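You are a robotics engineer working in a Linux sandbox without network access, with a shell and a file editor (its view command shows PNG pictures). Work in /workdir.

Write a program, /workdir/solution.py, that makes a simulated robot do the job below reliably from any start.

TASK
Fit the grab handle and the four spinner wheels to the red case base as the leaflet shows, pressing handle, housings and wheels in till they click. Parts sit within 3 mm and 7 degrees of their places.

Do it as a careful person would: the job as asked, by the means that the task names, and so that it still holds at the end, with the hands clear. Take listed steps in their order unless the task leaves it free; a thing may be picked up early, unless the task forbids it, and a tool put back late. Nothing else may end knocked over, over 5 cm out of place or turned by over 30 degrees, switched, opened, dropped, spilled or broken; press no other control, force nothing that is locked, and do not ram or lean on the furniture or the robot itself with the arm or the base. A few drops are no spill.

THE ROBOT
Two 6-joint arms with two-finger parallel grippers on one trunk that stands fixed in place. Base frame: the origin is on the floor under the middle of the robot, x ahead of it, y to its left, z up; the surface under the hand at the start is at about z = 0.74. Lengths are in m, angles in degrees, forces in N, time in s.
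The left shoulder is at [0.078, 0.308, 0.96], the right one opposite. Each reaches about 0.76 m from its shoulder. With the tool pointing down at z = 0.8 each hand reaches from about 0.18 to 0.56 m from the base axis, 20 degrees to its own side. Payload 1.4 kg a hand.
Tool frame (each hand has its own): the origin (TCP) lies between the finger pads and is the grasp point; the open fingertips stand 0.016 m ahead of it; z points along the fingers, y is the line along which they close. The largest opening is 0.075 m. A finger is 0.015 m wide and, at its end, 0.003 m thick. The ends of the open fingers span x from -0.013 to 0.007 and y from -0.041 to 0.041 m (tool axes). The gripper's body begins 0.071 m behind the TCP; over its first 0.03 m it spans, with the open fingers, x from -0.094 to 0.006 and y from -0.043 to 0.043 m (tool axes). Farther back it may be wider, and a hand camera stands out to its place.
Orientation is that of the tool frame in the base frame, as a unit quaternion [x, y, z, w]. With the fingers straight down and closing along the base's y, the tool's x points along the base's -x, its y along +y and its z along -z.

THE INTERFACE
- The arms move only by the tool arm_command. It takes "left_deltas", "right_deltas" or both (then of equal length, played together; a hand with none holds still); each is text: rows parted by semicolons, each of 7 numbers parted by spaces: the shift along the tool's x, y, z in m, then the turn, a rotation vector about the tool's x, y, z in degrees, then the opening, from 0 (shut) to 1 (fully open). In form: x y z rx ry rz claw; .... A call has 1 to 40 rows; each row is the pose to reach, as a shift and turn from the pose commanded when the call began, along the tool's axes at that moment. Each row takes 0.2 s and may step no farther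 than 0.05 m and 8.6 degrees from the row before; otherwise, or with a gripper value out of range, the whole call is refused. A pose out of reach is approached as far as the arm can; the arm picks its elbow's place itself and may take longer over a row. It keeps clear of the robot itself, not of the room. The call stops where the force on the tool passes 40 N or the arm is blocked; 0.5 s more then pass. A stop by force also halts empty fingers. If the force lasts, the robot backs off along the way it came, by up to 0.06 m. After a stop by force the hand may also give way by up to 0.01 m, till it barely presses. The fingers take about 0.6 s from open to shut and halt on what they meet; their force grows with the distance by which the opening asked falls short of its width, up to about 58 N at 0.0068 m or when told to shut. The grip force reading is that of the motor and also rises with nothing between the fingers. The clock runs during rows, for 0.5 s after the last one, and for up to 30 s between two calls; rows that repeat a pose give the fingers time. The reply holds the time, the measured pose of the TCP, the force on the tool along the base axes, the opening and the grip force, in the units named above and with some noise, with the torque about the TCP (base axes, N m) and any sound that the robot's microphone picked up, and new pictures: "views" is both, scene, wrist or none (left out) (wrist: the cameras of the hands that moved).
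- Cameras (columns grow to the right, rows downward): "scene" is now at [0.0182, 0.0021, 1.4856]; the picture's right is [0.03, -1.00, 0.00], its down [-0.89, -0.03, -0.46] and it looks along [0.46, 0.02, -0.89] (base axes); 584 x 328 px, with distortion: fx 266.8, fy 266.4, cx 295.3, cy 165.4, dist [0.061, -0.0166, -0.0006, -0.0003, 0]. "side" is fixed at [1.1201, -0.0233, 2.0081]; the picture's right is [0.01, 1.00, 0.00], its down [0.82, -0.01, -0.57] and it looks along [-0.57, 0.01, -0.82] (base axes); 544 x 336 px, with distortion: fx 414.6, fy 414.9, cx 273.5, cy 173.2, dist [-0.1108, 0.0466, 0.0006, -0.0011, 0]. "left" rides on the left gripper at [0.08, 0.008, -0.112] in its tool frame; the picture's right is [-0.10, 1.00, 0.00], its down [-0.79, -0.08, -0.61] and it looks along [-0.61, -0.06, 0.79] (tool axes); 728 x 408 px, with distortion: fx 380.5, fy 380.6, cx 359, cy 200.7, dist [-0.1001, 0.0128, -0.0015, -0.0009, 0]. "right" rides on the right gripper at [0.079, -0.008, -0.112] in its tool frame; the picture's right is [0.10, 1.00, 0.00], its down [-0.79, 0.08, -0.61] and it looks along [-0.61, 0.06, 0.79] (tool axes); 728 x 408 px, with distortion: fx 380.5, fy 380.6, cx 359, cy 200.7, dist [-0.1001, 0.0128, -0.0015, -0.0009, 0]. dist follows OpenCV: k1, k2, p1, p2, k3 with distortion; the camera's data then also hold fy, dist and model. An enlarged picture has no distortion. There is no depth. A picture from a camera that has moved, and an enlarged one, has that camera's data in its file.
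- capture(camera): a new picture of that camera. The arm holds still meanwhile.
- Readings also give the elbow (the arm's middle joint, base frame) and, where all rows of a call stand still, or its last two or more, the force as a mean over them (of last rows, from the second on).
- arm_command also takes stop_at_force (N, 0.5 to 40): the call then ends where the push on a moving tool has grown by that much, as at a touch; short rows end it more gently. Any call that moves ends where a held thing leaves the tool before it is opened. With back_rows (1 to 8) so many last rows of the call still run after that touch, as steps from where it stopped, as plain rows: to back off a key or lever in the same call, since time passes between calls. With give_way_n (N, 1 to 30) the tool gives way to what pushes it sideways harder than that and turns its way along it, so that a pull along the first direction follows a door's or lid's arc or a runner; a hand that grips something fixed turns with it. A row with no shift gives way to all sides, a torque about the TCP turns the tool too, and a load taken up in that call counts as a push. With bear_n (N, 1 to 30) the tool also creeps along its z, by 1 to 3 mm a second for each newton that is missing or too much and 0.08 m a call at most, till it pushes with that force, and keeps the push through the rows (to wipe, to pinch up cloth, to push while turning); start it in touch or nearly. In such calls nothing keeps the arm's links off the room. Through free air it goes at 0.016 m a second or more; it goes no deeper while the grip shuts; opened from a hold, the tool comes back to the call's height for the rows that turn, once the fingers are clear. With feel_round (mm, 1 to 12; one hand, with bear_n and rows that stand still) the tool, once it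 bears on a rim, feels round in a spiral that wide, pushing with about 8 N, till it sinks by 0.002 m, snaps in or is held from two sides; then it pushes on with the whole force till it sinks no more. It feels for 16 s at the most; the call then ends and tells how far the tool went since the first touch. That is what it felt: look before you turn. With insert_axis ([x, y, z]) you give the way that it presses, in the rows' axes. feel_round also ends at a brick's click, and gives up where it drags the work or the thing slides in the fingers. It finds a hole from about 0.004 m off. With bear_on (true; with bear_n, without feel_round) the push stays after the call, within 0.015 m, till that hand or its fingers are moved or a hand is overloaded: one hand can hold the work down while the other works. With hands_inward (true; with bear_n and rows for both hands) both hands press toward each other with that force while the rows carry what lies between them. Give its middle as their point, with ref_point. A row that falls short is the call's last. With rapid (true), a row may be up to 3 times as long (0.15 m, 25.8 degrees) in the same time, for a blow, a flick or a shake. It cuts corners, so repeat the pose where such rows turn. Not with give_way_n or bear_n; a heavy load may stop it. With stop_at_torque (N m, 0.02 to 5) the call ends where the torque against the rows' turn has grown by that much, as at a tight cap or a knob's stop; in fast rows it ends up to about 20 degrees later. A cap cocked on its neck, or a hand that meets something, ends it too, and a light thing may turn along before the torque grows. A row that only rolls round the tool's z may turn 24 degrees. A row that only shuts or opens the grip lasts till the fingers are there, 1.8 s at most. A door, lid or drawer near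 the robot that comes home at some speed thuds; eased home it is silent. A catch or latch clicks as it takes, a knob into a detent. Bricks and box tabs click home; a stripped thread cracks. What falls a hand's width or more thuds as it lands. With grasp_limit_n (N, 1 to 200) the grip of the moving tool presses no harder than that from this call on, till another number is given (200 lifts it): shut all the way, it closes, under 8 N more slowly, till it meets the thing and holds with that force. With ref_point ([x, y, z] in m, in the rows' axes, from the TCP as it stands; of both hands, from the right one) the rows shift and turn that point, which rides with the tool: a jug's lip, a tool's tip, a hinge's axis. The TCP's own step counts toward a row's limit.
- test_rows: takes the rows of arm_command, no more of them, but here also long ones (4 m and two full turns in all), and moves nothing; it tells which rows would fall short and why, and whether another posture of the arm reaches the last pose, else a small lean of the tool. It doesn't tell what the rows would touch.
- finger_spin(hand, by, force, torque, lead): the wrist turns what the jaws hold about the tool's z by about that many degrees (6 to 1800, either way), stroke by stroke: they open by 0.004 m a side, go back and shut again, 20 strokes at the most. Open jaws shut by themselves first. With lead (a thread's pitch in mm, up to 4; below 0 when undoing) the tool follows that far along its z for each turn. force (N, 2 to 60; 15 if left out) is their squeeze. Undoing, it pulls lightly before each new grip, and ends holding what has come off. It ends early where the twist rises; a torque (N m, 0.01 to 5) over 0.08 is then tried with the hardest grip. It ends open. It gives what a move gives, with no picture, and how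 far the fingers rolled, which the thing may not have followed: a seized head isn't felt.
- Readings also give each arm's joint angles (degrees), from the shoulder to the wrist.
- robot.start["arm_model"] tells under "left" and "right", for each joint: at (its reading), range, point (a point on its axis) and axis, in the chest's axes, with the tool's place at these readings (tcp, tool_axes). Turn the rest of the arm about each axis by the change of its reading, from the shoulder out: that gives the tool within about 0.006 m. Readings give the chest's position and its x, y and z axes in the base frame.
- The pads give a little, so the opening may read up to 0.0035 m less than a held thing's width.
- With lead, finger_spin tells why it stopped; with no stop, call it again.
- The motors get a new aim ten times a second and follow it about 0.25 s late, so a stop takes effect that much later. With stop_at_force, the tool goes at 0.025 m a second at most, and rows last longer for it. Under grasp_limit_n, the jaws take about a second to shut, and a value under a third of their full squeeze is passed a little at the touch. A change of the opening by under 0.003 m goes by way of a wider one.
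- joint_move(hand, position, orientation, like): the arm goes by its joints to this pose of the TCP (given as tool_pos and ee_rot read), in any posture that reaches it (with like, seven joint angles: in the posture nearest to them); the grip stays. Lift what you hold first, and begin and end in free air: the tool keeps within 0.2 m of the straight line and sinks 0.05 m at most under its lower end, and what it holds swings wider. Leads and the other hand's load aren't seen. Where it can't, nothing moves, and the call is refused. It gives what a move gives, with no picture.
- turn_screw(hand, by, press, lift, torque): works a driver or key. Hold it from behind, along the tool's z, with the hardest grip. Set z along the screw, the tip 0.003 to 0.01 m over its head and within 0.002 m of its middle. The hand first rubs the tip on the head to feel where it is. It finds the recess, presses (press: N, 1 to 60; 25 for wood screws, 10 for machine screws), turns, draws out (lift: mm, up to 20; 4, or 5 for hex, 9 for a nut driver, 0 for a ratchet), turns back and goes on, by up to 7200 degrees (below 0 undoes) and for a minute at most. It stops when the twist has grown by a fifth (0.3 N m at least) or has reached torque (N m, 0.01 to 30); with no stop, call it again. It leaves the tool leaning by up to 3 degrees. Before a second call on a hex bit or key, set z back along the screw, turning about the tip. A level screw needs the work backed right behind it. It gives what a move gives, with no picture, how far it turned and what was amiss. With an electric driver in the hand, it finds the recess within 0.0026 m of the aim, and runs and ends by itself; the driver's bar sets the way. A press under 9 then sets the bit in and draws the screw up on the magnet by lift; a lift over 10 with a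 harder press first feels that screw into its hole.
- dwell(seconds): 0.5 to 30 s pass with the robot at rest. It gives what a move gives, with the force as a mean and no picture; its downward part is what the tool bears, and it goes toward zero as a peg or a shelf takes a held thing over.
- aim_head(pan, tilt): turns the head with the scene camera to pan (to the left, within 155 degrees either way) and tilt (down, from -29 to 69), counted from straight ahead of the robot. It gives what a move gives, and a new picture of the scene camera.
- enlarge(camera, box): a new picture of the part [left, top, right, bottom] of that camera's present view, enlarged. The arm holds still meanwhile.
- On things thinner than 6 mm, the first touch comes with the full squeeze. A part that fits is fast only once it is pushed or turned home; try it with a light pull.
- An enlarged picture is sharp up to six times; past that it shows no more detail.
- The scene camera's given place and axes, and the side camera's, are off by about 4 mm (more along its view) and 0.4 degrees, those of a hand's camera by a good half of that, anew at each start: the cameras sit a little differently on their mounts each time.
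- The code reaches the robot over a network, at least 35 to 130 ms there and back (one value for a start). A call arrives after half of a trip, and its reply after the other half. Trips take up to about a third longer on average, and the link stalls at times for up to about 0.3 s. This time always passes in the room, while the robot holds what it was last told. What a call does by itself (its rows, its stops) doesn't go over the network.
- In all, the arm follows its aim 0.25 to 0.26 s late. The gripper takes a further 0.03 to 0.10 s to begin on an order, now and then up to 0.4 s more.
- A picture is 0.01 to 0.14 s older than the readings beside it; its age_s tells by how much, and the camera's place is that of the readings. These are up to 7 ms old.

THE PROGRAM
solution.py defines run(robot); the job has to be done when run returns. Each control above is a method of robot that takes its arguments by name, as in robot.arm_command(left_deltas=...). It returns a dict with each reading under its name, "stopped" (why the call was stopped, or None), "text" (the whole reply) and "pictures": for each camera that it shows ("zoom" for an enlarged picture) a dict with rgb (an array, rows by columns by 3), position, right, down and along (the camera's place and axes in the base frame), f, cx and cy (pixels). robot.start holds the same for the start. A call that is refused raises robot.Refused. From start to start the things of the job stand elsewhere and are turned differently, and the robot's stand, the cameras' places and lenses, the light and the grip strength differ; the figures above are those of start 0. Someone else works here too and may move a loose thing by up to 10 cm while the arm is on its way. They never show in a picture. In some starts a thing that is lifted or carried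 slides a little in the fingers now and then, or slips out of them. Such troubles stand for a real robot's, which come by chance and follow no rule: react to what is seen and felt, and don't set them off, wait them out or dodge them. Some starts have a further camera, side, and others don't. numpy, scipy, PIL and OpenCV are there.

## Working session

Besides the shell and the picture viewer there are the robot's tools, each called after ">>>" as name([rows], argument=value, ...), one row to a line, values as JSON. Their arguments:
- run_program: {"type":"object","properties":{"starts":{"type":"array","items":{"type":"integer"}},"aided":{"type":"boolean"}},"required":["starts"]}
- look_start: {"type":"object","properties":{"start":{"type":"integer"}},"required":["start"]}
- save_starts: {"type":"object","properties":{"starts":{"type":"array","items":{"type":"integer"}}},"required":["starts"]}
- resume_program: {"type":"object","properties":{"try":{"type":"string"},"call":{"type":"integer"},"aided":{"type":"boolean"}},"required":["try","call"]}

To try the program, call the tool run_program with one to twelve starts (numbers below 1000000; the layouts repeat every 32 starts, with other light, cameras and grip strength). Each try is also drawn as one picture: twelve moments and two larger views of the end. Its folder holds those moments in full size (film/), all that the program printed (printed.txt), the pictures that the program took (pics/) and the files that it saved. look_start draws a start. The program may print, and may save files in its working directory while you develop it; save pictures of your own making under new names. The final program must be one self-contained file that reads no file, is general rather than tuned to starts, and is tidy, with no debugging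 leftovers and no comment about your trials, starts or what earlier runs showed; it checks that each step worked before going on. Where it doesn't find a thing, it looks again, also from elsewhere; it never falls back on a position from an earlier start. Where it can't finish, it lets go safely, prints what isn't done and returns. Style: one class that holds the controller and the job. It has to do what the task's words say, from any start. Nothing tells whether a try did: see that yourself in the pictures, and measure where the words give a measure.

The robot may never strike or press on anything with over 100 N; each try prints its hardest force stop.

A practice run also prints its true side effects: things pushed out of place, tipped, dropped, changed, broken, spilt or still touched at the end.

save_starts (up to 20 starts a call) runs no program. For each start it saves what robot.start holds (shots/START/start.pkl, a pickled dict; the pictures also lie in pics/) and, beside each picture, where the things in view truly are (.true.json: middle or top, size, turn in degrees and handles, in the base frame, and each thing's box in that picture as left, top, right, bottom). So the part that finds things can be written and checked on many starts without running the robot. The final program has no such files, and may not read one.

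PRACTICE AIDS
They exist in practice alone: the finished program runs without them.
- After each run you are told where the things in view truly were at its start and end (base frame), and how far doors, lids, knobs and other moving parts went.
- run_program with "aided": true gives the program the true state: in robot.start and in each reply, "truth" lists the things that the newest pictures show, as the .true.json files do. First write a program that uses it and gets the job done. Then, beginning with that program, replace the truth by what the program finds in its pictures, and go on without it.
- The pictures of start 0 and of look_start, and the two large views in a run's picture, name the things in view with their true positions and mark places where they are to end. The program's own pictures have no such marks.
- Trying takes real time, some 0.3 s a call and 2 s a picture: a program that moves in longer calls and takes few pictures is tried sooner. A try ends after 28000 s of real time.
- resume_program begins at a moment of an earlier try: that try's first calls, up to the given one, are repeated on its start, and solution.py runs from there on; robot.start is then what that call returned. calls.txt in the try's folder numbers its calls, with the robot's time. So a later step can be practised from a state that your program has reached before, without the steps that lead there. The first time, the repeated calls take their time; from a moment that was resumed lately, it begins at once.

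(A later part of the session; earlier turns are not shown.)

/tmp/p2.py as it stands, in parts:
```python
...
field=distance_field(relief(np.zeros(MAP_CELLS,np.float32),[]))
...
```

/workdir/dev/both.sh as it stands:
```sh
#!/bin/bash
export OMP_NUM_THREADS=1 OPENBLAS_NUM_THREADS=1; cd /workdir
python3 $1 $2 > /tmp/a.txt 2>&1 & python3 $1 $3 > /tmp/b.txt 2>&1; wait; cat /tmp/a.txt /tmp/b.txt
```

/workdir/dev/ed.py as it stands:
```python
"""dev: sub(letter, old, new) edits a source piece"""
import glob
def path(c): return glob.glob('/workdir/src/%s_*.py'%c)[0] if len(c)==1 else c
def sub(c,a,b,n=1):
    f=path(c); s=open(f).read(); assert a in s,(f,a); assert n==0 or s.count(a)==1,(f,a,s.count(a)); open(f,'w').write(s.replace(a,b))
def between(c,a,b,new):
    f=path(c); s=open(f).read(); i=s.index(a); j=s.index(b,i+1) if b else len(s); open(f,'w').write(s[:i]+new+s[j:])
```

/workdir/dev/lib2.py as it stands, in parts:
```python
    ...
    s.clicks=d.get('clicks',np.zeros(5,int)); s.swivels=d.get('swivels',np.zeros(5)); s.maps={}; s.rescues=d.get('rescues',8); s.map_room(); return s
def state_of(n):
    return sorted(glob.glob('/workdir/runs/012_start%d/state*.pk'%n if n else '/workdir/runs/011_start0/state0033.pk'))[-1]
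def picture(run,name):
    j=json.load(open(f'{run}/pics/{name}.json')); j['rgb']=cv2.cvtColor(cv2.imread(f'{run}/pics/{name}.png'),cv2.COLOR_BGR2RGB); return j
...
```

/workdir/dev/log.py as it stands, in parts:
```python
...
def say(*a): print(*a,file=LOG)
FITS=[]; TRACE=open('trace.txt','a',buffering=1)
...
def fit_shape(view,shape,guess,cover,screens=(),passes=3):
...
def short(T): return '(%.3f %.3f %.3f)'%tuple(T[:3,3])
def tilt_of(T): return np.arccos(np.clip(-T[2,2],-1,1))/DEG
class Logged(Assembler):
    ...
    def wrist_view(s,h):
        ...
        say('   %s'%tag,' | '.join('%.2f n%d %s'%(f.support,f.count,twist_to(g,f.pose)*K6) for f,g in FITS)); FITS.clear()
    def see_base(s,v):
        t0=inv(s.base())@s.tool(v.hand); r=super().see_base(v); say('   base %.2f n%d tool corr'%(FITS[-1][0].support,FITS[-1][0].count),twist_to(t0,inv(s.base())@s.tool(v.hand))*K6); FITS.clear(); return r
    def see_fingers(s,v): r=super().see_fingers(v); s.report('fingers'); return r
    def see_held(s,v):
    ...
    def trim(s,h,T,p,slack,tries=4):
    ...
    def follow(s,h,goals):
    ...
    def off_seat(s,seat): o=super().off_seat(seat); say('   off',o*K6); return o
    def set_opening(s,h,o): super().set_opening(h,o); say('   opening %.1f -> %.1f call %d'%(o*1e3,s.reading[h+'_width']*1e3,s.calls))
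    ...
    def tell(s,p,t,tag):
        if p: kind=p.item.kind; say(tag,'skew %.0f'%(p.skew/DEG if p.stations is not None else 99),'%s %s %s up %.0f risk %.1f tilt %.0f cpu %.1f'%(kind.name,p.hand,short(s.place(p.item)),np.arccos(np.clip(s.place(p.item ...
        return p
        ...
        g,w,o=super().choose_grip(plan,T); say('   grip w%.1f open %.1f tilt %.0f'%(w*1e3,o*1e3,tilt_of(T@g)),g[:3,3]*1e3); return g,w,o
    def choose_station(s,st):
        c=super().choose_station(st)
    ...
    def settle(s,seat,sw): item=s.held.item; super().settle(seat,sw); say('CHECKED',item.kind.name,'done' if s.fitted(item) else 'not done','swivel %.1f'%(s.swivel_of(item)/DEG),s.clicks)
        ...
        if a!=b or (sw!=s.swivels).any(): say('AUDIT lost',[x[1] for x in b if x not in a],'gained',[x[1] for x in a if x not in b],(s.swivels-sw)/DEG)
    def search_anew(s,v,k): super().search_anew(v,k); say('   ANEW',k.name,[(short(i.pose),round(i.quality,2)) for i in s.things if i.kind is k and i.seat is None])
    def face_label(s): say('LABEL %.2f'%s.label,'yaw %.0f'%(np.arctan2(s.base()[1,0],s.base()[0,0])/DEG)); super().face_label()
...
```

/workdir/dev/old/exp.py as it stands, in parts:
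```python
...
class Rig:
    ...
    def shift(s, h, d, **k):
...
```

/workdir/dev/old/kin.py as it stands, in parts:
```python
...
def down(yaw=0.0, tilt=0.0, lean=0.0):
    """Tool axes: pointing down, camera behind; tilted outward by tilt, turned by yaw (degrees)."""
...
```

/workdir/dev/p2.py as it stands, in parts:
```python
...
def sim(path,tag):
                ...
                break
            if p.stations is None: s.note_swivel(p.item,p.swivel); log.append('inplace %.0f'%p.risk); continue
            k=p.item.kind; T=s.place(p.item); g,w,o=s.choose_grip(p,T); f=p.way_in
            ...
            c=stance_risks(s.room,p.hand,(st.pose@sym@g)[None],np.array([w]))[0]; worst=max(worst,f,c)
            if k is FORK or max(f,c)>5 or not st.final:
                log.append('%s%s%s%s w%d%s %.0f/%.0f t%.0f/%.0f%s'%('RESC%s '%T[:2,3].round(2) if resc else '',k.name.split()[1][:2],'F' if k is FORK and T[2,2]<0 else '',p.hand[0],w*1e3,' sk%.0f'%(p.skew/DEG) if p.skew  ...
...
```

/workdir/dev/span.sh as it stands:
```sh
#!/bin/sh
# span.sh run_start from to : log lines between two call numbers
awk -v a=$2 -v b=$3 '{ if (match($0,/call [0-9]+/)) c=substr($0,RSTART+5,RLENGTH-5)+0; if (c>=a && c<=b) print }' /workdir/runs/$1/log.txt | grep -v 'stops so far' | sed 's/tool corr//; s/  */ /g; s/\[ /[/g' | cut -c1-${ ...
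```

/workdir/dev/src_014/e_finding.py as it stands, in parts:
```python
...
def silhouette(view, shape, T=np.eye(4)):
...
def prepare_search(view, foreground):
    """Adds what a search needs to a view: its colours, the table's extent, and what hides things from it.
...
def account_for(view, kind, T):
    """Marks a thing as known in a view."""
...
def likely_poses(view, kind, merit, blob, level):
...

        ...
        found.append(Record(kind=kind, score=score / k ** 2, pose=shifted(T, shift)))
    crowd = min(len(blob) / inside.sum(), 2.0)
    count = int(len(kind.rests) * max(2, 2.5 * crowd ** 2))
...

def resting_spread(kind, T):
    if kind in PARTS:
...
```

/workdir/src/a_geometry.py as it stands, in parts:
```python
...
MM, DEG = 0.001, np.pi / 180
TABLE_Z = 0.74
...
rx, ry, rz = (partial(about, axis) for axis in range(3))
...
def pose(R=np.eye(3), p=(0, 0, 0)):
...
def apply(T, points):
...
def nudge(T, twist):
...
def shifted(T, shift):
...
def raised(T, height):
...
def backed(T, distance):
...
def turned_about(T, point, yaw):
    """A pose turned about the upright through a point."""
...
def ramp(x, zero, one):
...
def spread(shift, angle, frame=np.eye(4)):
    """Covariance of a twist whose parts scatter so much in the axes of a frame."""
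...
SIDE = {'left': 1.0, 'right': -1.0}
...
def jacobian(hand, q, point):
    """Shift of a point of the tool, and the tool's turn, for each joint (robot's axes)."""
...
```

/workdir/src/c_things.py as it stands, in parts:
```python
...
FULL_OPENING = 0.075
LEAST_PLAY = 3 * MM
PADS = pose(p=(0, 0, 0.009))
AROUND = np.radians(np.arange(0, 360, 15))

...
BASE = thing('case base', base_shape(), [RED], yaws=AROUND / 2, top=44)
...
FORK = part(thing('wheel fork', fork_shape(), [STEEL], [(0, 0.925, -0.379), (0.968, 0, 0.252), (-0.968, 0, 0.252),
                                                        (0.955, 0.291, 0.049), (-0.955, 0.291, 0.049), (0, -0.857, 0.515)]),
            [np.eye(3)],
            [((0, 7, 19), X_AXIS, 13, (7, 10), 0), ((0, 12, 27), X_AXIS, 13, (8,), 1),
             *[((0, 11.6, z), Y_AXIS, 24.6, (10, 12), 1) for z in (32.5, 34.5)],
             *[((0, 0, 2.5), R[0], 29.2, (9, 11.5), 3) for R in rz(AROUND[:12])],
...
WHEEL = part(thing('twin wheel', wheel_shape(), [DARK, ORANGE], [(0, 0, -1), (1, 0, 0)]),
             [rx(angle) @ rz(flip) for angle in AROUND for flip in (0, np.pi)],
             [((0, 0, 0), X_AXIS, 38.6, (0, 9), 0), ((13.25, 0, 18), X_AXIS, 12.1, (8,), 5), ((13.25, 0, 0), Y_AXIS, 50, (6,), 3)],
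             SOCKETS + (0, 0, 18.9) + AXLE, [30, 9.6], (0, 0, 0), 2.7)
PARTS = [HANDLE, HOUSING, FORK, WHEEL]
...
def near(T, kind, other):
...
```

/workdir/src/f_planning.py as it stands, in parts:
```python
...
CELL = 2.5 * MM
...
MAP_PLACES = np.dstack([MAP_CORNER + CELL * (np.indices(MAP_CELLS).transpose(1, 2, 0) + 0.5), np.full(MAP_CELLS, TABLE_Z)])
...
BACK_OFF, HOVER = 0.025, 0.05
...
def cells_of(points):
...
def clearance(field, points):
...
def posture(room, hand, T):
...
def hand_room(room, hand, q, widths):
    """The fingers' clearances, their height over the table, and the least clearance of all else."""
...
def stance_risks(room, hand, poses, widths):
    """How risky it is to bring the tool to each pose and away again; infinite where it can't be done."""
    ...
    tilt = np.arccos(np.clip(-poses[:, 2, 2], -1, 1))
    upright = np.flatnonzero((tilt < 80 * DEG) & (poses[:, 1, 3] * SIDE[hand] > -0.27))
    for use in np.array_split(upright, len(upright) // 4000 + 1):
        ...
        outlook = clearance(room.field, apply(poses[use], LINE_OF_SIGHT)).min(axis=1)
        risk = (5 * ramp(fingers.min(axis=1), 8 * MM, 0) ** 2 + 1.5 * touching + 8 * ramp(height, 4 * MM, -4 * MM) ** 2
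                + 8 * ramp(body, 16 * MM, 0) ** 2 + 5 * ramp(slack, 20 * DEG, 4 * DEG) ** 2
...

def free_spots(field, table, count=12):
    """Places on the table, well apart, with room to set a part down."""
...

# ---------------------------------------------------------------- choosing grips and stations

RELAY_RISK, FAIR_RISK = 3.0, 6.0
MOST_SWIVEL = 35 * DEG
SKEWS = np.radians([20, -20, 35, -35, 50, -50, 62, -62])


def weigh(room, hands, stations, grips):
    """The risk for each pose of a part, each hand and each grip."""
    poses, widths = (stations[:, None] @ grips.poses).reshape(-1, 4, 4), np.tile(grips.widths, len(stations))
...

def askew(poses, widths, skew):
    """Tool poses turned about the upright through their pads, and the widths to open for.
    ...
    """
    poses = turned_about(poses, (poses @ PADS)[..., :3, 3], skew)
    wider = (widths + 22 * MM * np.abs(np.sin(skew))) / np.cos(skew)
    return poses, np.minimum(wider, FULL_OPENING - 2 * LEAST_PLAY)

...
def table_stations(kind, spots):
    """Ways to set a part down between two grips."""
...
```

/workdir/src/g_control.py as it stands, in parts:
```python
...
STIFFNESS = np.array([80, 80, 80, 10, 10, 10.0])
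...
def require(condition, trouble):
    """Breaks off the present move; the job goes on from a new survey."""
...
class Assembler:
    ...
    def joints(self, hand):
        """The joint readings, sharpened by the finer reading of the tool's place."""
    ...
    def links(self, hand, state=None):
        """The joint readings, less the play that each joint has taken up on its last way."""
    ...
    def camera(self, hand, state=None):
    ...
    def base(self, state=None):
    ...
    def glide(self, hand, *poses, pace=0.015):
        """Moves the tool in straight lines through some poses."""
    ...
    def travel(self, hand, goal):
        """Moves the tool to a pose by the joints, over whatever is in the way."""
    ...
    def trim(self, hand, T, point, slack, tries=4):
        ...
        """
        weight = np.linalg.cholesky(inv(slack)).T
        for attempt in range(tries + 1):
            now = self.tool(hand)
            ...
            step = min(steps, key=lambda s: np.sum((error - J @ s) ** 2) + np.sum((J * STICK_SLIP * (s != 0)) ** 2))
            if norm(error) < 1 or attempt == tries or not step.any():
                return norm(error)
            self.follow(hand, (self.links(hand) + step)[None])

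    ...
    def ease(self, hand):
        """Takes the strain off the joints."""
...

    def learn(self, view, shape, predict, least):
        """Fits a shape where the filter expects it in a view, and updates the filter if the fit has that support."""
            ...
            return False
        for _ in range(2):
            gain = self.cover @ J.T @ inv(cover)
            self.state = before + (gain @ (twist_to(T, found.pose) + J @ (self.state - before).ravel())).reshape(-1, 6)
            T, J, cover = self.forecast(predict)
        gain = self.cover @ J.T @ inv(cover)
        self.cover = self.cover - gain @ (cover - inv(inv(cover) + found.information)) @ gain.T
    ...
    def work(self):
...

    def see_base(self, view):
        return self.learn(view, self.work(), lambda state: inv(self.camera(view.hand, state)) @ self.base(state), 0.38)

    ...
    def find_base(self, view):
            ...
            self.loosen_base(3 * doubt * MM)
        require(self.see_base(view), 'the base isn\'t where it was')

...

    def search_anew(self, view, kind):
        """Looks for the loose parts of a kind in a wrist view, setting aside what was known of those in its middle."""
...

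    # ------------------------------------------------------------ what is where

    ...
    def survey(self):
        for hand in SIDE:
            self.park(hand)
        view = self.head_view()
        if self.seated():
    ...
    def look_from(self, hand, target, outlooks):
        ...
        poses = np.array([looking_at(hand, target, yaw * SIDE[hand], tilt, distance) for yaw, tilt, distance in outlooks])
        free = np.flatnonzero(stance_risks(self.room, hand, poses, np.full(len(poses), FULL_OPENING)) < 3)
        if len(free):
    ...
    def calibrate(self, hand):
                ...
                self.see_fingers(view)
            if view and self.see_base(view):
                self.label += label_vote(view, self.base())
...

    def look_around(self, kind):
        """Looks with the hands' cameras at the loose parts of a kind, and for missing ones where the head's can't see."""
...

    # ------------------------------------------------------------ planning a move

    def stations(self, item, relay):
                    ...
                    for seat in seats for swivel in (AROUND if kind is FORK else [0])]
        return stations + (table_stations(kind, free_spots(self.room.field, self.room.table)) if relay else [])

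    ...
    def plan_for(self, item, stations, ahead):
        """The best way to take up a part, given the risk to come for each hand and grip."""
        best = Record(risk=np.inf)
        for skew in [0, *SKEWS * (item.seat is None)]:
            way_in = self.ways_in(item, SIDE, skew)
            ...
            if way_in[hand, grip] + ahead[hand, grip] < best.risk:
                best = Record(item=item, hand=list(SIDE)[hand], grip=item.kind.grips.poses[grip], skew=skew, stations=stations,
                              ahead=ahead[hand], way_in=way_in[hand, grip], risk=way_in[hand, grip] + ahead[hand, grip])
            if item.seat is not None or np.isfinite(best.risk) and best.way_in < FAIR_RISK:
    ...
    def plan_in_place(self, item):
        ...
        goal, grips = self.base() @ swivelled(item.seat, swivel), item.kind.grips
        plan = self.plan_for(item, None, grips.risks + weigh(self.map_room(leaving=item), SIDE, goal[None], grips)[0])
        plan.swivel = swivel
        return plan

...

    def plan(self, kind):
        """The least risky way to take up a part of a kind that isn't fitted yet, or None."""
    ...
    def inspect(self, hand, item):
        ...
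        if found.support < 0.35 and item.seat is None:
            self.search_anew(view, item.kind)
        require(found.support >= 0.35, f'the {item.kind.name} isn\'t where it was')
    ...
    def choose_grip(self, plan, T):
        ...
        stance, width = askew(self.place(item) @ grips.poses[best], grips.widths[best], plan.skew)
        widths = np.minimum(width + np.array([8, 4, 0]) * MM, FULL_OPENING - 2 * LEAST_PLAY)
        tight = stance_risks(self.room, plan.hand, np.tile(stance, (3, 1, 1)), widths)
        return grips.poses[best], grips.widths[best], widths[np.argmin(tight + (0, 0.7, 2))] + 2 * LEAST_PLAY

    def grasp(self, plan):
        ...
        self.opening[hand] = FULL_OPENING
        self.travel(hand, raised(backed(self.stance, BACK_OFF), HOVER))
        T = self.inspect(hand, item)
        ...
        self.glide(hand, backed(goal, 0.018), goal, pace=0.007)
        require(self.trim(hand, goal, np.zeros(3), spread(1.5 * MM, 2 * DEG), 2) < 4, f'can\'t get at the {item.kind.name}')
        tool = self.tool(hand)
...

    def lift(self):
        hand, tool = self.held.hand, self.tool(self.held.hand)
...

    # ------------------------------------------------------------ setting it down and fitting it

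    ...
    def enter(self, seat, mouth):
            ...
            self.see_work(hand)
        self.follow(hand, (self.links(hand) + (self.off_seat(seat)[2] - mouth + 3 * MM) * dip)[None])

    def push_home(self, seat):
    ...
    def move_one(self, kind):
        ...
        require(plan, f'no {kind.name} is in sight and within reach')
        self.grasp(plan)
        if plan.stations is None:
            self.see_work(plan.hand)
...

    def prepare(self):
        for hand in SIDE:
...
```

```bash
cd /workdir; cat runs/020_start13/printed.txt | tail -4 | cut -c1-200; wc -l src/*; echo; dev/span.sh 019_start8 590 635 130 | grep -v "opening\|held\|base " | head -40; echo; dev/span.sh 019_start9 325 365 130 | grep -v "opening\|held" | head -60
```

```text
17.5 q [ -9.4  17.  156.  -10.4  39.7 -63.6] lag [ 0.2  0.5 -0.6 -0.1 -0.4  0.3] [-1.2, 0.0, 1.8] fh 0.9
20.0 q [ -9.2  17.1 156.  -10.7  39.6 -62.8] lag [ 0.6  1.1 -0.6 -0.9 -0.5  0.1] [-5.1, -3.7, 8.2] fh 0.5
22.5 q [ -9.2  17.2 156.5 -11.8  39.6 -62.3] lag [ 1.   1.7  0.  -0.8 -0.6  0.2] [-6.0, -7.1, 15.8] fh 0.4
25.0 q [ -9.1  17.2 156.4 -11.9  39.6 -61.4] lag [ 1.4  2.4 -0.9 -1.8 -0.7 -0.1] [-9.3, -7.6, 17.5] fh 0.2
  178 src/a_geometry.py
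  128 src/b_shapes.py
  115 src/c_things.py
  135 src/d_edges.py
  220 src/e_finding.py
  213 src/f_planning.py
  870 src/g_control.py
 1859 total

 look w150 call 593 right [44 50 65 23 22 -45]
 trim 0.8 in 0
 off [-0.2 -0.2 33.7 0. 0.6 -0.3]
 off [0.8 0.9 14.1 0.5 0.2 0. ]
 trim 0.9 in 2
 look w151 call 598 right [44 52 67 19 22 -45]
 trim 0.8 in 0
 off [0.2 0.2 13.3 0.3 0.3 -0. ]
 off [0.8 1. 1.9 0.1 0.1 -0.1]
 press 5
 HEARD snap call 601
 off [1.1 -1.4 -1.5 -0.2 -0.5 -0.2]
 off [1.1 -1.4 -1.5 -0.2 -0.5 -0.2]
 HEARD pop call 603
 look w152 call 605 right [43 47 70 23 22 -47]
 part 0.58 n568 [0.2 -0.5 0.2 0.3 -1.1 -1.8]
CHECKED twin wheel not done swivel -2.1 [2 1 2 2 1]
SURVEY s153 call 613 clock 728 real 838 cpu 127 (+2.5) missing [] ba0.51 le0.73 st0.67 st0.64
PLAN skew 99 twin wheel left (0.476 0.140 0.844) up 30 risk 0.2 tilt 15 cpu 0.4
 look w154 call 615 left [-22 33 76 56 3 -21]
 part 0.48 n308 [-0.4 -0.9 -0.6 -5.4 0.2 -0.5]
 grip w38.6 open 52.6 tilt 20 [0. 0. 0.]
 look w155 call 617 left [-23 30 92 37 6 -21]
 part 0.43 n349 [0.3 -0.9 0.1 -0.1 -0.2 0.2]
 trim 1.0 in 0
 look w156 call 620 left [-22 34 92 33 5 -21]
 off [0.2 0.5 -0.7 0.2 -0.3 -0.3]
 press 5
 HEARD snap call 622
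 off [0.1 0.4 -1.4 0.1 -0.2 -0.3]
 off [0.1 0.4 -1.4 0.1 -0.2 -0.3]
 look w157 call 626 left [-22 36 78 53 4 -23]
 part 0.48 n343 [-0.4 -1.3 -0.5 -1.3 0.3 -0.6]
CHECKED twin wheel done swivel -0.4 [2 2 2 2 1]
SURVEY s158 call 634 clock 757 real 872 cpu 135 (+2.2) missing [] ba0.51 le0.74 st0.67 st0.63
END clock 757 real 872 cpu 135

SURVEY s080 call 327 clock 380 real 424 cpu 63 (+1.6) missing [] ba0.43 le0.74 st0.65 st0.64 wh0.44 wh0.42 wh0.42 wh0.24 fo0.42
PLAN skew 99 wheel fork left (0.564 0.089 0.812) up 0 risk 3.0 tilt 45 cpu 0.2
 look w081 call 329 left [-13 38 74 36 -35 47]
 base 0.60 n481 [2.2 -3.1 -1.2 0.4 0.4 0.1]
 part 0.55 n153 [-0.1 -0.1 -0.3 -0.2 0.8 -0.5]
 grip w24.6 open 38.6 tilt 44 [-7.1 11.6 41.6]
 look w082 call 331 left [-13 42 77 29 -35 47]
 part 0.54 n206 [0.6 -0.6 0.5 0.3 -0.1 0.3]
 trim 0.6 in 2
 look w083 call 336 left [-15 45 77 25 -34 44]
 base 0.56 n430 [0.3 1. 0.7 0. 0. -0.1]
 off [0.7 -1.4 2.2 -0.6 -0.2 -0.2]
 press 3
 off [0.5 -2. 1.7 -0.6 -0.2 -0.2]
 press 6
 off [-0.2 -0.6 0.3 -0.6 -0.1 0. ]
 look w084 call 340 left [-17 36 95 2 -18 11]
 base 0.57 n442 [-1.4 -1.2 -0.1 0.2 -0.3 0. ]
 off [1.2 -0.5 0.3 4.2 -0.9 -0.9]
 look w085 call 344 left [-16 29 96 8 -19 12]
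 base 0.45 n416 [1.9 -0.2 0.3 -0.2 0.1 -0.1]
 part 0.53 n204 [0.7 0.2 -0.4 0.8 0.4 9.3]
CHECKED wheel fork not done swivel 9.3 [1 1 1 1 1]
SURVEY s086 call 352 clock 408 real 457 cpu 66 (+1.7) missing [] ba0.46 le0.74 st0.65 st0.64 wh0.45 wh0.42 wh0.42 wh0.25 fo0.43
PLAN skew 99 wheel fork left (0.567 0.089 0.812) up 0 risk 2.2 tilt 30 cpu 0.3
 look w087 call 354 left [-22 39 67 42 -3 7]
 base 0.56 n469 [-0.4 1.9 0.7 0.2 0.1 -0.1]
 part 0.53 n186 [2.5 -0.5 -3. -0.3 0.7 -2. ]
 grip w24.6 open 38.6 tilt 29 [-6. 11.6 44.9]
 look w088 call 356 left [-22 41 74 33 -4 8]
 part 0.52 n209 [-1.6 2.5 1.5 0. 0. 0. ]
 trim 1.5 in 2
 HEARD pop call 360
 look w089 call 361 left [-22 45 71 32 -3 8]
 base 0.49 n463 [0.9 -2.6 0.2 0.6 -0.2 -0.2]
 off [0.8 -1.6 0.9 0. -0.1 -0.2]
 press 5
 HEARD snap call 363
 off [-0.8 -0.5 -1.9 -0.1 0.3 -0. ]
 look w090 call 364 left [-18 47 69 33 -14 14]
 base 0.55 n471 [-1.7 -1.1 0.2 -0.1 -0.1 0.4]
 off [1.6 -0.6 -1.3 0.6 -0.3 -0.4]
```

```bash
cd /workdir; dev/span.sh 019_start12 203 240 120 | grep -v "opening\|SURVEY" | head -48; echo; dev/span.sh 019_start10 452 462 120 | grep -v "opening\|SURVEY"; echo; dev/span.sh 019_start14 298 307 120 | grep -v "opening\|SURVEY"
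```

```text
 look w046 call 207 left [0 67 47 31 34 -41]
 held 0.58 n285 [-0.3 -0.2 1.5 -0.3 -0.2 0. ]
STATION (0.406 0.194 0.793) seat final onward 2.3 tilt 45 call 207
 look w047 call 209 left [-26 0 145 -8 18 -19]
 held 0.60 n283 [-0. -0.1 0.2 0.2 0.2 0.5]
 base 0.57 n689 [-0.8 -1.2 0.7 0.4 -0. -0. ]
 look w048 call 211 left [-25 6 148 -17 18 -19]
 held 0.63 n283 [-0. -0.3 0.1 -0.1 -0.1 -0.1]
 base 0.49 n585 [0.4 -0.7 -0.7 0.1 -0.1 0.1]
 off [-1.1 -1.6 8.7 -0.3 0.4 0.4]
 trim 1.5 in 3
 look w049 call 216 left [-25 9 149 -23 18 -19]
 held 0.62 n284 [0. 0. 0. 0.1 -0. 0. ]
 base 0.50 n562 [-0.3 -0.2 0.2 0.1 -0.1 0. ]
 trim 0.9 in 0
 off [0.7 0.9 12.4 0.9 -0.4 0.2]
 off [0.2 1. 0.7 0.5 -0.1 0. ]
 press 5
 off [1.2 -1.1 -1.5 0. -0.2 -0.2]
 press 10
 off [2.2 -3.4 -3.5 -0.5 -0.2 -0.5]
 press 16
 TEXT call 221 left hand out of reach, approached as far as the arm can: row 3 (row 3: the arm would meet the robot's bo
 off [1.4 -4. -4.7 -0.7 -0.2 -0.4]
SETBACK call 221 RuntimeError: the swivel housing didn't click
 look w051 call 232 left [11 12 112 54 1 11]
 held 0.62 n282 [-0. -0.1 -0. -0.3 0.1 -0.1]
STATION (0.376 -0.214 0.749) table relay onward 6.6 tilt 45 call 232
 look w052 call 234 left [-66 55 72 12 24 -27]
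 held 0.60 n284 [-0. 0.2 -0.1 0.1 0. 0. ]
 trim 0.9 in 1

 look w113 call 456 right [32 53 61 25 -21 27]
 held 0.58 n233 [0. -0.1 0.1 0.1 -0. -0. ]
 base 0.60 n342 [0.1 -0.6 0.5 -0. 0.1 -0.1]
 trim 0.9 in 0
 off [-0.4 1.3 21.2 0.2 0.2 -0.1]
 off [-6.4 11.7 17.3 3. 1.4 -0.3]
 press 3
 off [-5.4 11.6 16.9 2.8 1.5 -0.4]
 press 6
 off [-6.3 10.4 15.3 2.7 1.3 -0.2]
 press 10
 look w114 call 462 right [32 54 62 20 -21 26]
 held 0.57 n214 [0. -0.3 0.1 -0.3 -0. 0.1]
 base 0.08 n389 [0. 0. 0. -0. 0. -0.]
 base 0.65 n241 [-6.5 -1.3 -1.9 0.1 -1. 0.5]
 off [-6.5 12. 19.1 3. 1.4 -0.1]
SETBACK call 462 RuntimeError: the wheel fork didn't go in

 look w073 call 299 left [-32 57 52 40 -36 48]
 held 0.59 n229 [0. -0. 0. 0. -0.1 -0. ]
 base 0.58 n365 [0.1 0.2 0.1 0.1 -0. -0. ]
 trim 1.7 in 0
 trim 0.7 in 1
 look w074 call 301 left [-32 57 52 40 -36 47]
 held 0.56 n230 [0. 0.1 -0. 0.1 0. 0. ]
 base 0.58 n324 [-0.3 0.1 -0.2 0. 0. -0. ]
 trim 0.8 in 0
 off [-1.5 0.9 22.5 0.2 0.1 0.3]
 off [-2.8 2.6 17.7 0.8 1. -0. ]
 press 3
 off [-2. 2.6 17.2 0.8 1. -0.1]
 press 6
 off [-0.4 3.6 16.1 0.6 1. -0.2]
 press 10
 look w075 call 307 left [-32 56 55 37 -36 47]
 held 0.58 n218 [0. -0.3 0.1 -0.2 -0. -0. ]
 base 0.09 n423 [0. 0. 0. -0. 0. -0.]
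 base 0.57 n349 [-2.5 2.6 -3.2 -0.3 -0.5 0.1]
 off [-2.8 1.8 18.7 0.6 1.2 0.1]
SETBACK call 307 RuntimeError: the wheel fork didn't go in
```

```bash
cd /workdir; PYTHONPATH=dev python3 - <<'E'
from ed import *
# search: a fair share of guesses for each way of resting
between('e','    crowd = min(len(blob) / inside.sum(), 2.0)','def resting_spread','''    share = max(2, 2.5 * min(len(blob) / inside.sum(), 2.0) ** 2)
    scores = np.reshape([guess.score for guess in found], kind.rests.shape[:2])
    ranks = np.argsort(np.argsort(-scores)).ravel()
    found = sorted((guess for guess, rank in zip(found, ranks) if rank < share + 4), key=lambda guess: -guess.score)
    count = int(len(kind.rests) * share)
    return [Record(**vars(guess), spare=rank >= count) for rank, guess in enumerate(found[:count + 10])]


''')
# planning
between('f','def free_spots(','# ---------------------------------------------------------------- choosing grips','''def table_margin(table):
    return cv2.distanceTransform(np.uint8(table), cv2.DIST_L2, 3) * CELL


def free_spots(room, count=12):
    """Places on the table, well apart, with room to set a part down."""
    x, y, _ = MAP_PLACES.T.swapaxes(1, 2)
    gap = np.minimum(room.field[0], table_margin(room.table)) * ((x > 0.23) & (x < 0.6) & (np.abs(y) < 0.48))
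    merit = np.where(gap > 0.042, np.minimum(gap, 0.075) - 0.04 * np.hypot(x - 0.36, y), 0)
    spots = []
    while len(spots) < count and merit.max() > 0:
        spot = MAP_PLACES[np.unravel_index(merit.argmax(), merit.shape)]
        merit[np.hypot(x - spot[0], y - spot[1]) < 0.1] = 0
        spots.append(spot)
    return np.reshape(spots, (-1, 3))


def free_shifts(room, kind, T, count=20):
    """Shifts by which a part can slide toward open table without meeting anything or nearing the edge."""
    points = apply(T, kind.points[::25])
    steps = rz(AROUND)[:, None, :, 0] * np.arange(0, 0.245, 0.01)[:, None]
    middles = points.mean(axis=0) + steps
    touching = np.mean(clearance(room.field, points + steps[:, :, None]) < 2 * MM, axis=2)
    margin = table_margin(room.table)[cells_of(middles)]
    free = np.minimum.accumulate((touching < touching[0, 0] + 0.02) & (margin > min(margin[0, 0], 0.045) - 4 * MM), axis=1)
    merit = np.minimum(room.field[0][cells_of(middles)], 0.08) - 0.1 * np.hypot(middles[..., 0] - 0.4, middles[..., 1] / 2)
    ends = free & (np.arange(free.shape[1]) % 4 == 3)
    return steps[ends][np.argsort(-merit[ends])[:count]]


''')
sub('f','RELAY_RISK, FAIR_RISK = 3.0, 6.0','RELAY_RISK, DRAG_RISK, FAIR_RISK = 3.0, 5.0, 6.0')
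sub('f','''SKEWS = np.radians([20, -20, 35, -35, 50, -50, 62, -62])
''','''SKEWS = np.radians([20, -20, 35, -35, 50, -50, 62, -62])
FINGERTIPS = np.array([1.5, 0, 16]) * MM
LEANS = np.array([rz(way) @ ry(tilt * DEG) @ rz(roll) @ ry(np.pi)
                  for tilt in (0, 15, 30, 45, 57) for way in AROUND[::2 if tilt else 24] for roll in AROUND])
''')
sub('f','''def askew(poses, widths, skew):''','''def least_risks(room, kind, poses):
    """The least risk of taking up a part, for each of some poses."""
    return np.min(weigh(room, SIDE, poses, kind.grips) + kind.grips.risks, axis=(1, 2))


def crown_of(kind, T):
    """The top of a part over its middle."""
    points = apply(T, kind.points)
    middle = points.mean(axis=0)
    return np.r_[middle[:2], points[norm(points[:, :2] - middle[:2], axis=1) < 7 * MM, 2].max()]


def hovering(stance):
    """Where the tool waits over a stance; lower if the camera is underneath, so that the part stays in its view."""
    return raised(backed(stance, BACK_OFF), HOVER * (1 + 0.5 * min(stance[2, 0], 0)))


def askew(poses, widths, skew):''')
sub('f','''    poses = turned_about(poses, (poses @ PADS)[..., :3, 3], skew)
    wider = (widths + 22 * MM * np.abs(np.sin(skew))) / np.cos(skew)
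    return poses, np.minimum(wider, FULL_OPENING - 2 * LEAST_PLAY)''','''    wider = (widths + 22 * MM * np.abs(np.sin(skew))) / np.cos(skew)
    return turned_about(poses, (poses @ PADS)[..., :3, 3], skew), wider''')
sub('f','''    upright = np.flatnonzero((tilt < 80 * DEG) & (poses[:, 1, 3] * SIDE[hand] > -0.27))''','''    upright = np.flatnonzero((tilt < 80 * DEG) & (poses[:, 1, 3] * SIDE[hand] > -0.27) & (widths <= WIDEST_GRIP))''')
sub('c','''LEAST_PLAY = 3 * MM
''','''LEAST_PLAY = 3 * MM
WIDEST_GRIP = FULL_OPENING - 2 * LEAST_PLAY
''')
sub('f','8 * ramp(height, 4 * MM, -4 * MM) ** 2','8 * ramp(height, 4 * MM, -4 * MM) ** 2')
# control
sub('g','np.full(len(poses), FULL_OPENING)) < 3)','np.full(len(poses), WIDEST_GRIP)) < 3)')
sub('g','FULL_OPENING - 2 * LEAST_PLAY)','WIDEST_GRIP)')
sub('g','free_spots(self.room.field, self.room.table)','free_spots(self.room)',0)
sub('g','''            if norm(error) < 1 or attempt == tries or not step.any():
                return norm(error)
''','''            blocked = norm(error) > max(3, 0.75 * last)
            if norm(error) < 1 or attempt == tries or blocked or not step.any():
                return norm(error)
            last = norm(error)
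''')
sub('g','''        weight = np.linalg.cholesky(inv(slack)).T
''','''        weight, last = np.linalg.cholesky(inv(slack)).T, np.inf
''')
between('g','    def learn(self, view, shape, predict, least):','        for _ in range(2):','''    def learn(self, view, shape, predict, least, guesses=1):
        """Fits a shape about where the filter expects it in a view, and updates the filter if the fit has that support."""
        before = self.state
        T, J, cover = self.forecast(predict)
        for twist in [np.zeros(6), *np.random.default_rng(0).multivariate_normal(np.zeros(6), 2 * cover, guesses - 1)]:
            found = fit_shape(view, shape, nudge(T, twist), cover, view.screens, passes=4)
            if found.support >= least:
                break
        else:
            return False
''')
sub('g','''    def see_base(self, view):
        return self.learn(view, self.work(), lambda state: inv(self.camera(view.hand, state)) @ self.base(state), 0.38)''','''    def see_base(self, view, guesses=1):
        return self.learn(view, self.work(), lambda state: inv(self.camera(view.hand, state)) @ self.base(state), 0.38, guesses)''')
sub('g','if view and self.see_base(view):','if view and self.see_base(view, 20):')
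sub('g',"require(self.see_base(view), 'the base","require(self.see_base(view, 8), 'the base")
between('g','    def search_anew(self, view, kind):','    # ------------------------------------------------------------ what is where','')
between('g','    def look_around(self, kind):','    # ------------------------------------------------------------ planning a move','''    def search_at(self, hand, spot, kind):
        """Looks afresh for the loose parts of a kind about a spot on the table, with a hand's camera."""
        view = self.look_from(hand, np.r_[spot, TABLE_Z], product((0, -40, 40), (0, -15, 15, 30), (0.3, 0.36)))
        if view:
            prepare_search(view, silhouette(view, view.fingers, self.tool(hand)))
            for item in self.things:
                if item.kind is kind and item.seat is None and norm(item.pose[:2, 3] - spot) < 0.03:
                    self.forget(item)
                else:
                    account_for(view, item.kind, self.place(item))
            self.find(view, [kind])

    def look_around(self, kind):
        """Takes a close look at the loose parts of a kind, and seeks missing ones where the head's camera can't see."""
        places = [item.pose[:2, 3] for item in self.things if item.kind is kind and item.seat is None]
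        blind = [(x, y * side) for side, x, y in product((1, -1), (0.22, 0.45, 0.68), (0.05, 0.28, 0.5))]
        for k, spot in enumerate(places + blind):
            hand, other = sorted(SIDE, key=lambda hand: -spot[1] * SIDE[hand])
            if k < len(places) or self.missing(kind):
                self.park(other)
                self.search_at(hand, spot, kind)
        for hand in SIDE:
            self.park(hand)

''')
sub('g','self.search_anew(view, item.kind)','self.search_at(hand, T[:2, 3], item.kind)')
sub('g','''        best = Record(risk=np.inf)
        for skew in''','''        best = NO_PLAN
        for skew in''')
sub('g','''                best = Record(item=item, hand=list(SIDE)[hand], grip=item.kind.grips.poses[grip], skew=skew, stations=stations,
                              ahead=ahead[hand], way_in=way_in[hand, grip], risk=way_in[hand, grip] + ahead[hand, grip])''','''                best = Record(action=self.carry, item=item, hand=list(SIDE)[hand], grip=item.kind.grips.poses[grip], skew=skew,
                              stations=stations, ahead=ahead[hand], way_in=way_in[hand, grip],
                              risk=way_in[hand, grip] + ahead[hand, grip])''')
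sub('g','''        plan = self.plan_for(item, None, grips.risks + weigh(self.map_room(leaving=item), SIDE, goal[None], grips)[0])
        plan.swivel = swivel
        return plan''','''        plan = self.plan_for(item, [], grips.risks + weigh(self.map_room(leaving=item), SIDE, goal[None], grips)[0])
        return Record(**{**vars(plan), 'action': self.reseat, 'swivel': swivel})''')
between('g','    def plan(self, kind):','    def choose_station(','''    def plan_drag(self, item, later):
        """The best way to drag a part to where it is easier to grip; later is the room as it will be by then."""
        kind, room, best = item.kind, self.map_room(leaving=item), NO_PLAN
        shifts = free_shifts(room, kind, item.pose)
        if kind is WHEEL or not len(shifts):
            return best
        onward = DRAG_RISK + 10 * norm(shifts, axis=1) + least_risks(later, kind, shifted(item.pose, shifts))
        stances, shut = pose(LEANS, crown_of(kind, item.pose) - LEANS @ FINGERTIPS), np.zeros(len(LEANS))
        for k, hand in product(np.argsort(onward), SIDE):
            if onward[k] < best.risk:
                way = [stance_risks(room, hand, shifted(stances, share * shifts[k]), shut) for share in np.linspace(0, 1, 6)]
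                risks = onward[k] + np.max(way, axis=0)
                if risks.min() < best.risk:
                    best = Record(action=self.drag, item=item, hand=hand, stance=stances[risks.argmin()], shift=shifts[k],
                                  risk=risks.min())
        return best

    def plan(self, kind):
        """The least risky next move for a part of a kind that isn't fitted yet, or None."""
        items = [item for item in self.things if item.kind is kind and not self.fitted(item)]
        best = NO_PLAN
        for relay, item in product((False, True), sorted(items, key=lambda item: item.seat is None)):
            if best.risk > FAIR_RISK * (1 + relay):
                best = min(best, self.plan_move(item, relay), key=lambda plan: plan.risk)
        for item in [best.item] if np.isfinite(best.risk) else items:
            if item.seat is None and best.way_in > 2 * FAIR_RISK:
                room = self.room_with([(other.kind, self.place(other)) for other in self.things if other is not item])
                drag = self.plan_drag(item, room)
                if drag.risk < min(best.way_in, least_risks(room, kind, item.pose[None])[0]):
                    return drag
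        return best if np.isfinite(best.risk) else None

    def plan_fetch(self, item, later, crowded):
        """The best way to set a part down clear of all else (crowded), where it will be easy to grip later."""
        grips, stations = item.kind.grips, table_stations(item.kind, free_spots(crowded))
        if not stations:
            return NO_PLAN
        poses = np.array([station.pose for station in stations])
        for station, risk in zip(stations, least_risks(later, item.kind, poses)):
            station.onward = station.toll - RELAY_RISK + risk
        onward = np.array([station.onward for station in stations])[:, None, None]
        return self.plan_for(item, stations, grips.risks + np.min(weigh(crowded, SIDE, poses, grips) + onward, axis=0))

    def plan_rescue(self):
        """A way to move a part out that the fitted parts would later hem in, or None."""
        for item in self.things:
            if item.kind not in PARTS or item.seat is not None or not near(self.base(), BASE, item.pose):
                continue
            earlier = PARTS[:PARTS.index(item.kind) + 1]
            seats = [(kind, self.base() @ seat) for kind in earlier for seat in kind.seats]
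            later = self.room_with(seats + [(other.kind, self.place(other)) for other in self.things if other.kind not in earlier])
            then = least_risks(later, item.kind, item.pose[None])[0]
            if then > FAIR_RISK:
                fetch = self.plan_fetch(item, later, self.room_with(seats + [(other.kind, self.place(other)) for other in self.things]))
                drag = self.plan_drag(item, later) if fetch.way_in > 2 * FAIR_RISK else NO_PLAN
                if min(drag.risk, fetch.way_in + RELAY_RISK) < then:
                    return drag if drag.risk < fetch.way_in + RELAY_RISK else fetch

''')
sub('f','MOST_SWIVEL = 35 * DEG','NO_PLAN = Record(risk=np.inf, way_in=np.inf)\nMOST_SWIVEL = 35 * DEG')
sub('g','''        return grips.poses[best], grips.widths[best], widths[np.argmin(tight + (0, 0.7, 2))] + 2 * LEAST_PLAY''','''        height = hand_room(self.room, plan.hand, posture(self.room, plan.hand, stance[None]), widths[:1])[1][0]
        grip = inv(T) @ raised(T @ grips.poses[best], max(1 * MM - height, 0))
        return grip, grips.widths[best], widths[np.argmin(tight + (0, 0.7, 2))] + 2 * LEAST_PLAY''')
sub('g','self.travel(hand, raised(backed(self.stance, BACK_OFF), HOVER))','self.travel(hand, hovering(self.stance))')
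sub('g','''        require(self.trim(hand, goal, np.zeros(3), spread(1.5 * MM, 2 * DEG), 2) < 4, f'can\\'t get at the {item.kind.name}')''','''        for tries, most in ((0, 5), (2, 3.5)):
            require(self.trim(hand, goal, np.zeros(3), spread(1.5 * MM, 2 * DEG), tries) < most, f'can\\'t get at the {item.kind.name}')''')
between('g','    def lift(self):','    # ------------------------------------------------------------ setting it down','''    def carry(self, plan):
        self.grasp(plan)
        hand, tool = plan.hand, self.tool(plan.hand)
        self.glide(hand, raised(tool, 0.025), pace=0.008)
        self.glide(hand, raised(tool, HOVER))
        self.see_held(self.wrist_view(hand))
        self.deliver(plan.stations)

    def reseat(self, plan):
        self.grasp(plan)
        self.see_work(plan.hand)
        self.settle(plan.item.seat, plan.swivel)

    def drag(self, plan):
        """Bears lightly on a part with the shut fingertips, and draws it over the table."""
        hand, item, self.stance = plan.hand, plan.item, plan.stance
        self.opening[hand] = FULL_OPENING / 2
        self.travel(hand, hovering(plan.stance))
        stance = shifted(plan.stance, crown_of(item.kind, self.inspect(hand, item)) - crown_of(item.kind, item.pose))
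        self.set_opening(hand, 0)
        self.glide(hand, backed(stance, BACK_OFF), raised(stance, 4 * MM), pace=0.007)
        miss = self.trim(hand, raised(stance, 4 * MM), FINGERTIPS, spread(1.5 * MM, 4 * DEG), 2)
        require(miss < 3.5, f'can\\'t get at the {item.kind.name}')
        slope = jacobian(hand, self.joints(hand), FINGERTIPS)[2]
        stance = raised(stance, -2.5 * MM - 4 * np.sum(slope ** 2 / STIFFNESS))
        self.glide(hand, stance, shifted(stance, plan.shift), pace=0.006)
        self.ease(hand)
        item.pose, item.quality = shifted(item.pose, plan.shift), 0.0
        self.glide(hand, raised(self.tool(hand), 0.015), pace=0.005)
        self.withdraw(hand)

''')
between('g','        self.grasp(plan)\n        if plan.stations is None:','    def prepare(self):','''        plan.action(plan)

''')
sub('g','''        self.follow(hand, (self.links(hand) + (self.off_seat(seat)[2] - mouth + 3 * MM) * dip)[None])
''','''        for _ in range(2):
            over = self.off_seat(seat)[2] - mouth
            if over > -2 * MM:
                self.follow(hand, (self.links(hand) + (over + 3.5 * MM) * dip)[None])
''')
sub('g','''        for hand in SIDE:
            self.park(hand)
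        view = self.head_view()''','''        for hand in SIDE:
            self.park(hand)
        view = self.head_view()''')
# dev
sub('dev/log.py',"def see_base(s,v):","def see_base(s,v,*a):"); sub('dev/log.py',"r=super().see_base(v);","r=super().see_base(v,*a); n=len(FITS);"); sub('dev/log.py',"say('   base %.2f n%d tool corr'%(FITS[-1][0].support,FITS[-1][0].count)","say('   base %.2f n%d %stool corr'%(FITS[-1][0].support,FITS[-1][0].count,'try%d '%n*(n>1))")
sub('dev/log.py',"def search_anew(s,v,k): super().search_anew(v,k);","def search_at(s,h,p,k): super().search_at(h,p,k);")
sub('dev/log.py',"        if p: kind=p.item.kind; say(tag,'skew %.0f'%(p.skew/DEG if p.stations is not None else 99),","        if p and p.action==s.drag: say(tag,'skew 77 %s %s %s up 0 risk %.1f tilt %.0f'%(p.item.kind.name,p.hand,short(p.item.pose),p.risk,tilt_of(p.stance)),'shift',p.shift*1e3)\n        elif p: kind=p.item.kind; say(tag,'skew %.0f'%(p.skew/DEG if p.action==s.carry else 99),")
sub('dev/p2.py',"            if p.stations is None:","            if p.action==s.drag: log.append('DRAG%s%s %s %s r%.0f t%.0f'%('R'*resc,p.item.pose[:2,3].round(2),p.hand[0],p.shift[:2].round(2),p.risk,tilt_of(p.stance))); p.item.pose=shifted(p.item.pose,p.shift); continue\n            if p.action==s.reseat:")
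sub('dev/p2.py',"if k is FORK or max(f,c)>5 or not st.final:","if resc or max(f,c)>7:")
sub('dev/lib2.py',"def state_of(n):\n","def state_of(n):\n    if n in (3,8,9,10,11,12,13,14): return sorted(glob.glob('/workdir/runs/019_start%d/state*.pk'%n))[1+(n==11)]\n")
E
python3 dev/build.py debug; python3 dev/a2.py 019_start9 610 0.726 -0.112 wheel | cut -c1-600; dev/both.sh dev/p2.py "6 7 3" "11 13 12 4"
```

```text
2057 lines
1700 [(2008, 0, 90, 30, np.float64(0.24)), (2008, 0, 90, 75, np.float64(0.25)), (2008, 0, 90, 120, np.float64(0.25)), (2008, 0, 90, 165, np.float64(0.25)), (2008, 1, 90, -150, np.float64(0.26)), (2008, 1, 90, -15, np.float64(0.26)), (1980, 1, 0, 165, np.float64(0.43)), (1980, 1, 0, -15, np.float64(0.43)), (1897, 1, 0, 0, np.float64(0.42)), (1897, 1, 0, 180, np.float64(0.42)), (1771, 1, 0, 150, np.float64(0.45)), (1771, 1, 0, -30, np.float64(0.42))]
6 worst 6.7 60s DRAGR[0.68 0.13] l [0.   0.07] r17 t30; RESC[0.68 0.2 ] fol w29 4/1 t29/29>tab; inplace 0
7 worst 17.3 43s RESC[0.24 0.13] fol w29 6/0 t6/7>tab; har w22 sk-35 17/1 t45/45; inplace 0
3 worst 7.5 54s RESC[0.22 0.09] hol w54 7/0 t16/15>tab; RESC[ 0.19 -0.04] whr w38 3/0 t15/0>tab
11 worst 18.0 92s RESC[0.21 0.09] hor w54 18/0 t16/15>tab; DRAG[0.21 0.25] l [0.04 0.14] r7 t15
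13 worst 8.2 48s RESC[0.56 0.08] fol w13 4/0 t23/23>tab; fol w29 8/1 t44/43>tab
12 worst 9.0 51s RESC[ 0.62 -0.04] whr w38 1/0 t41/0>tab; RESC[0.63 0.07] fol w29 4/1 t28/28>tab; fol w13 0/9 t8/75
4 worst 11.6 36s RESC[ 0.6  -0.04] whr w12 2/0 t39/0>tab; RESC[0.62 0.12] fol w29 4/1 t43/40>tab; whr w38 0/12 t0/60
```

```bash
cd /workdir; ls; ls dev; wc -l src/*.py solution.py; ls runs | tail -20
```

```text
dev
pics
runs
shots
solution.py
src
start0
__pycache__
a1.py
a2.py
a3.py
before.py
both.sh
brief.py
build.py
d1.py
d2.py
ed.py
lib.py
lib2.py
log.py
mont.py
old
only_prepare.py
p1.py
p2.py
p3.py
probe1.py
r1.py
resume.py
resume.sh
snaps.py
span.sh
src_013
src_014
   178 src/a_geometry.py
   128 src/b_shapes.py
   116 src/c_things.py
   135 src/d_edges.py
   222 src/e_finding.py
   249 src/f_planning.py
   925 src/g_control.py
  2056 solution.py
  4009 total
014_start2
014_start3
014_start4
014_start5
014_start6
014_start7
014_start8
015_start8
016_start8
017_start8
018_start8
019_start10
019_start11
019_start12
019_start13
019_start14
019_start3
019_start8
019_start9
020_start13
```

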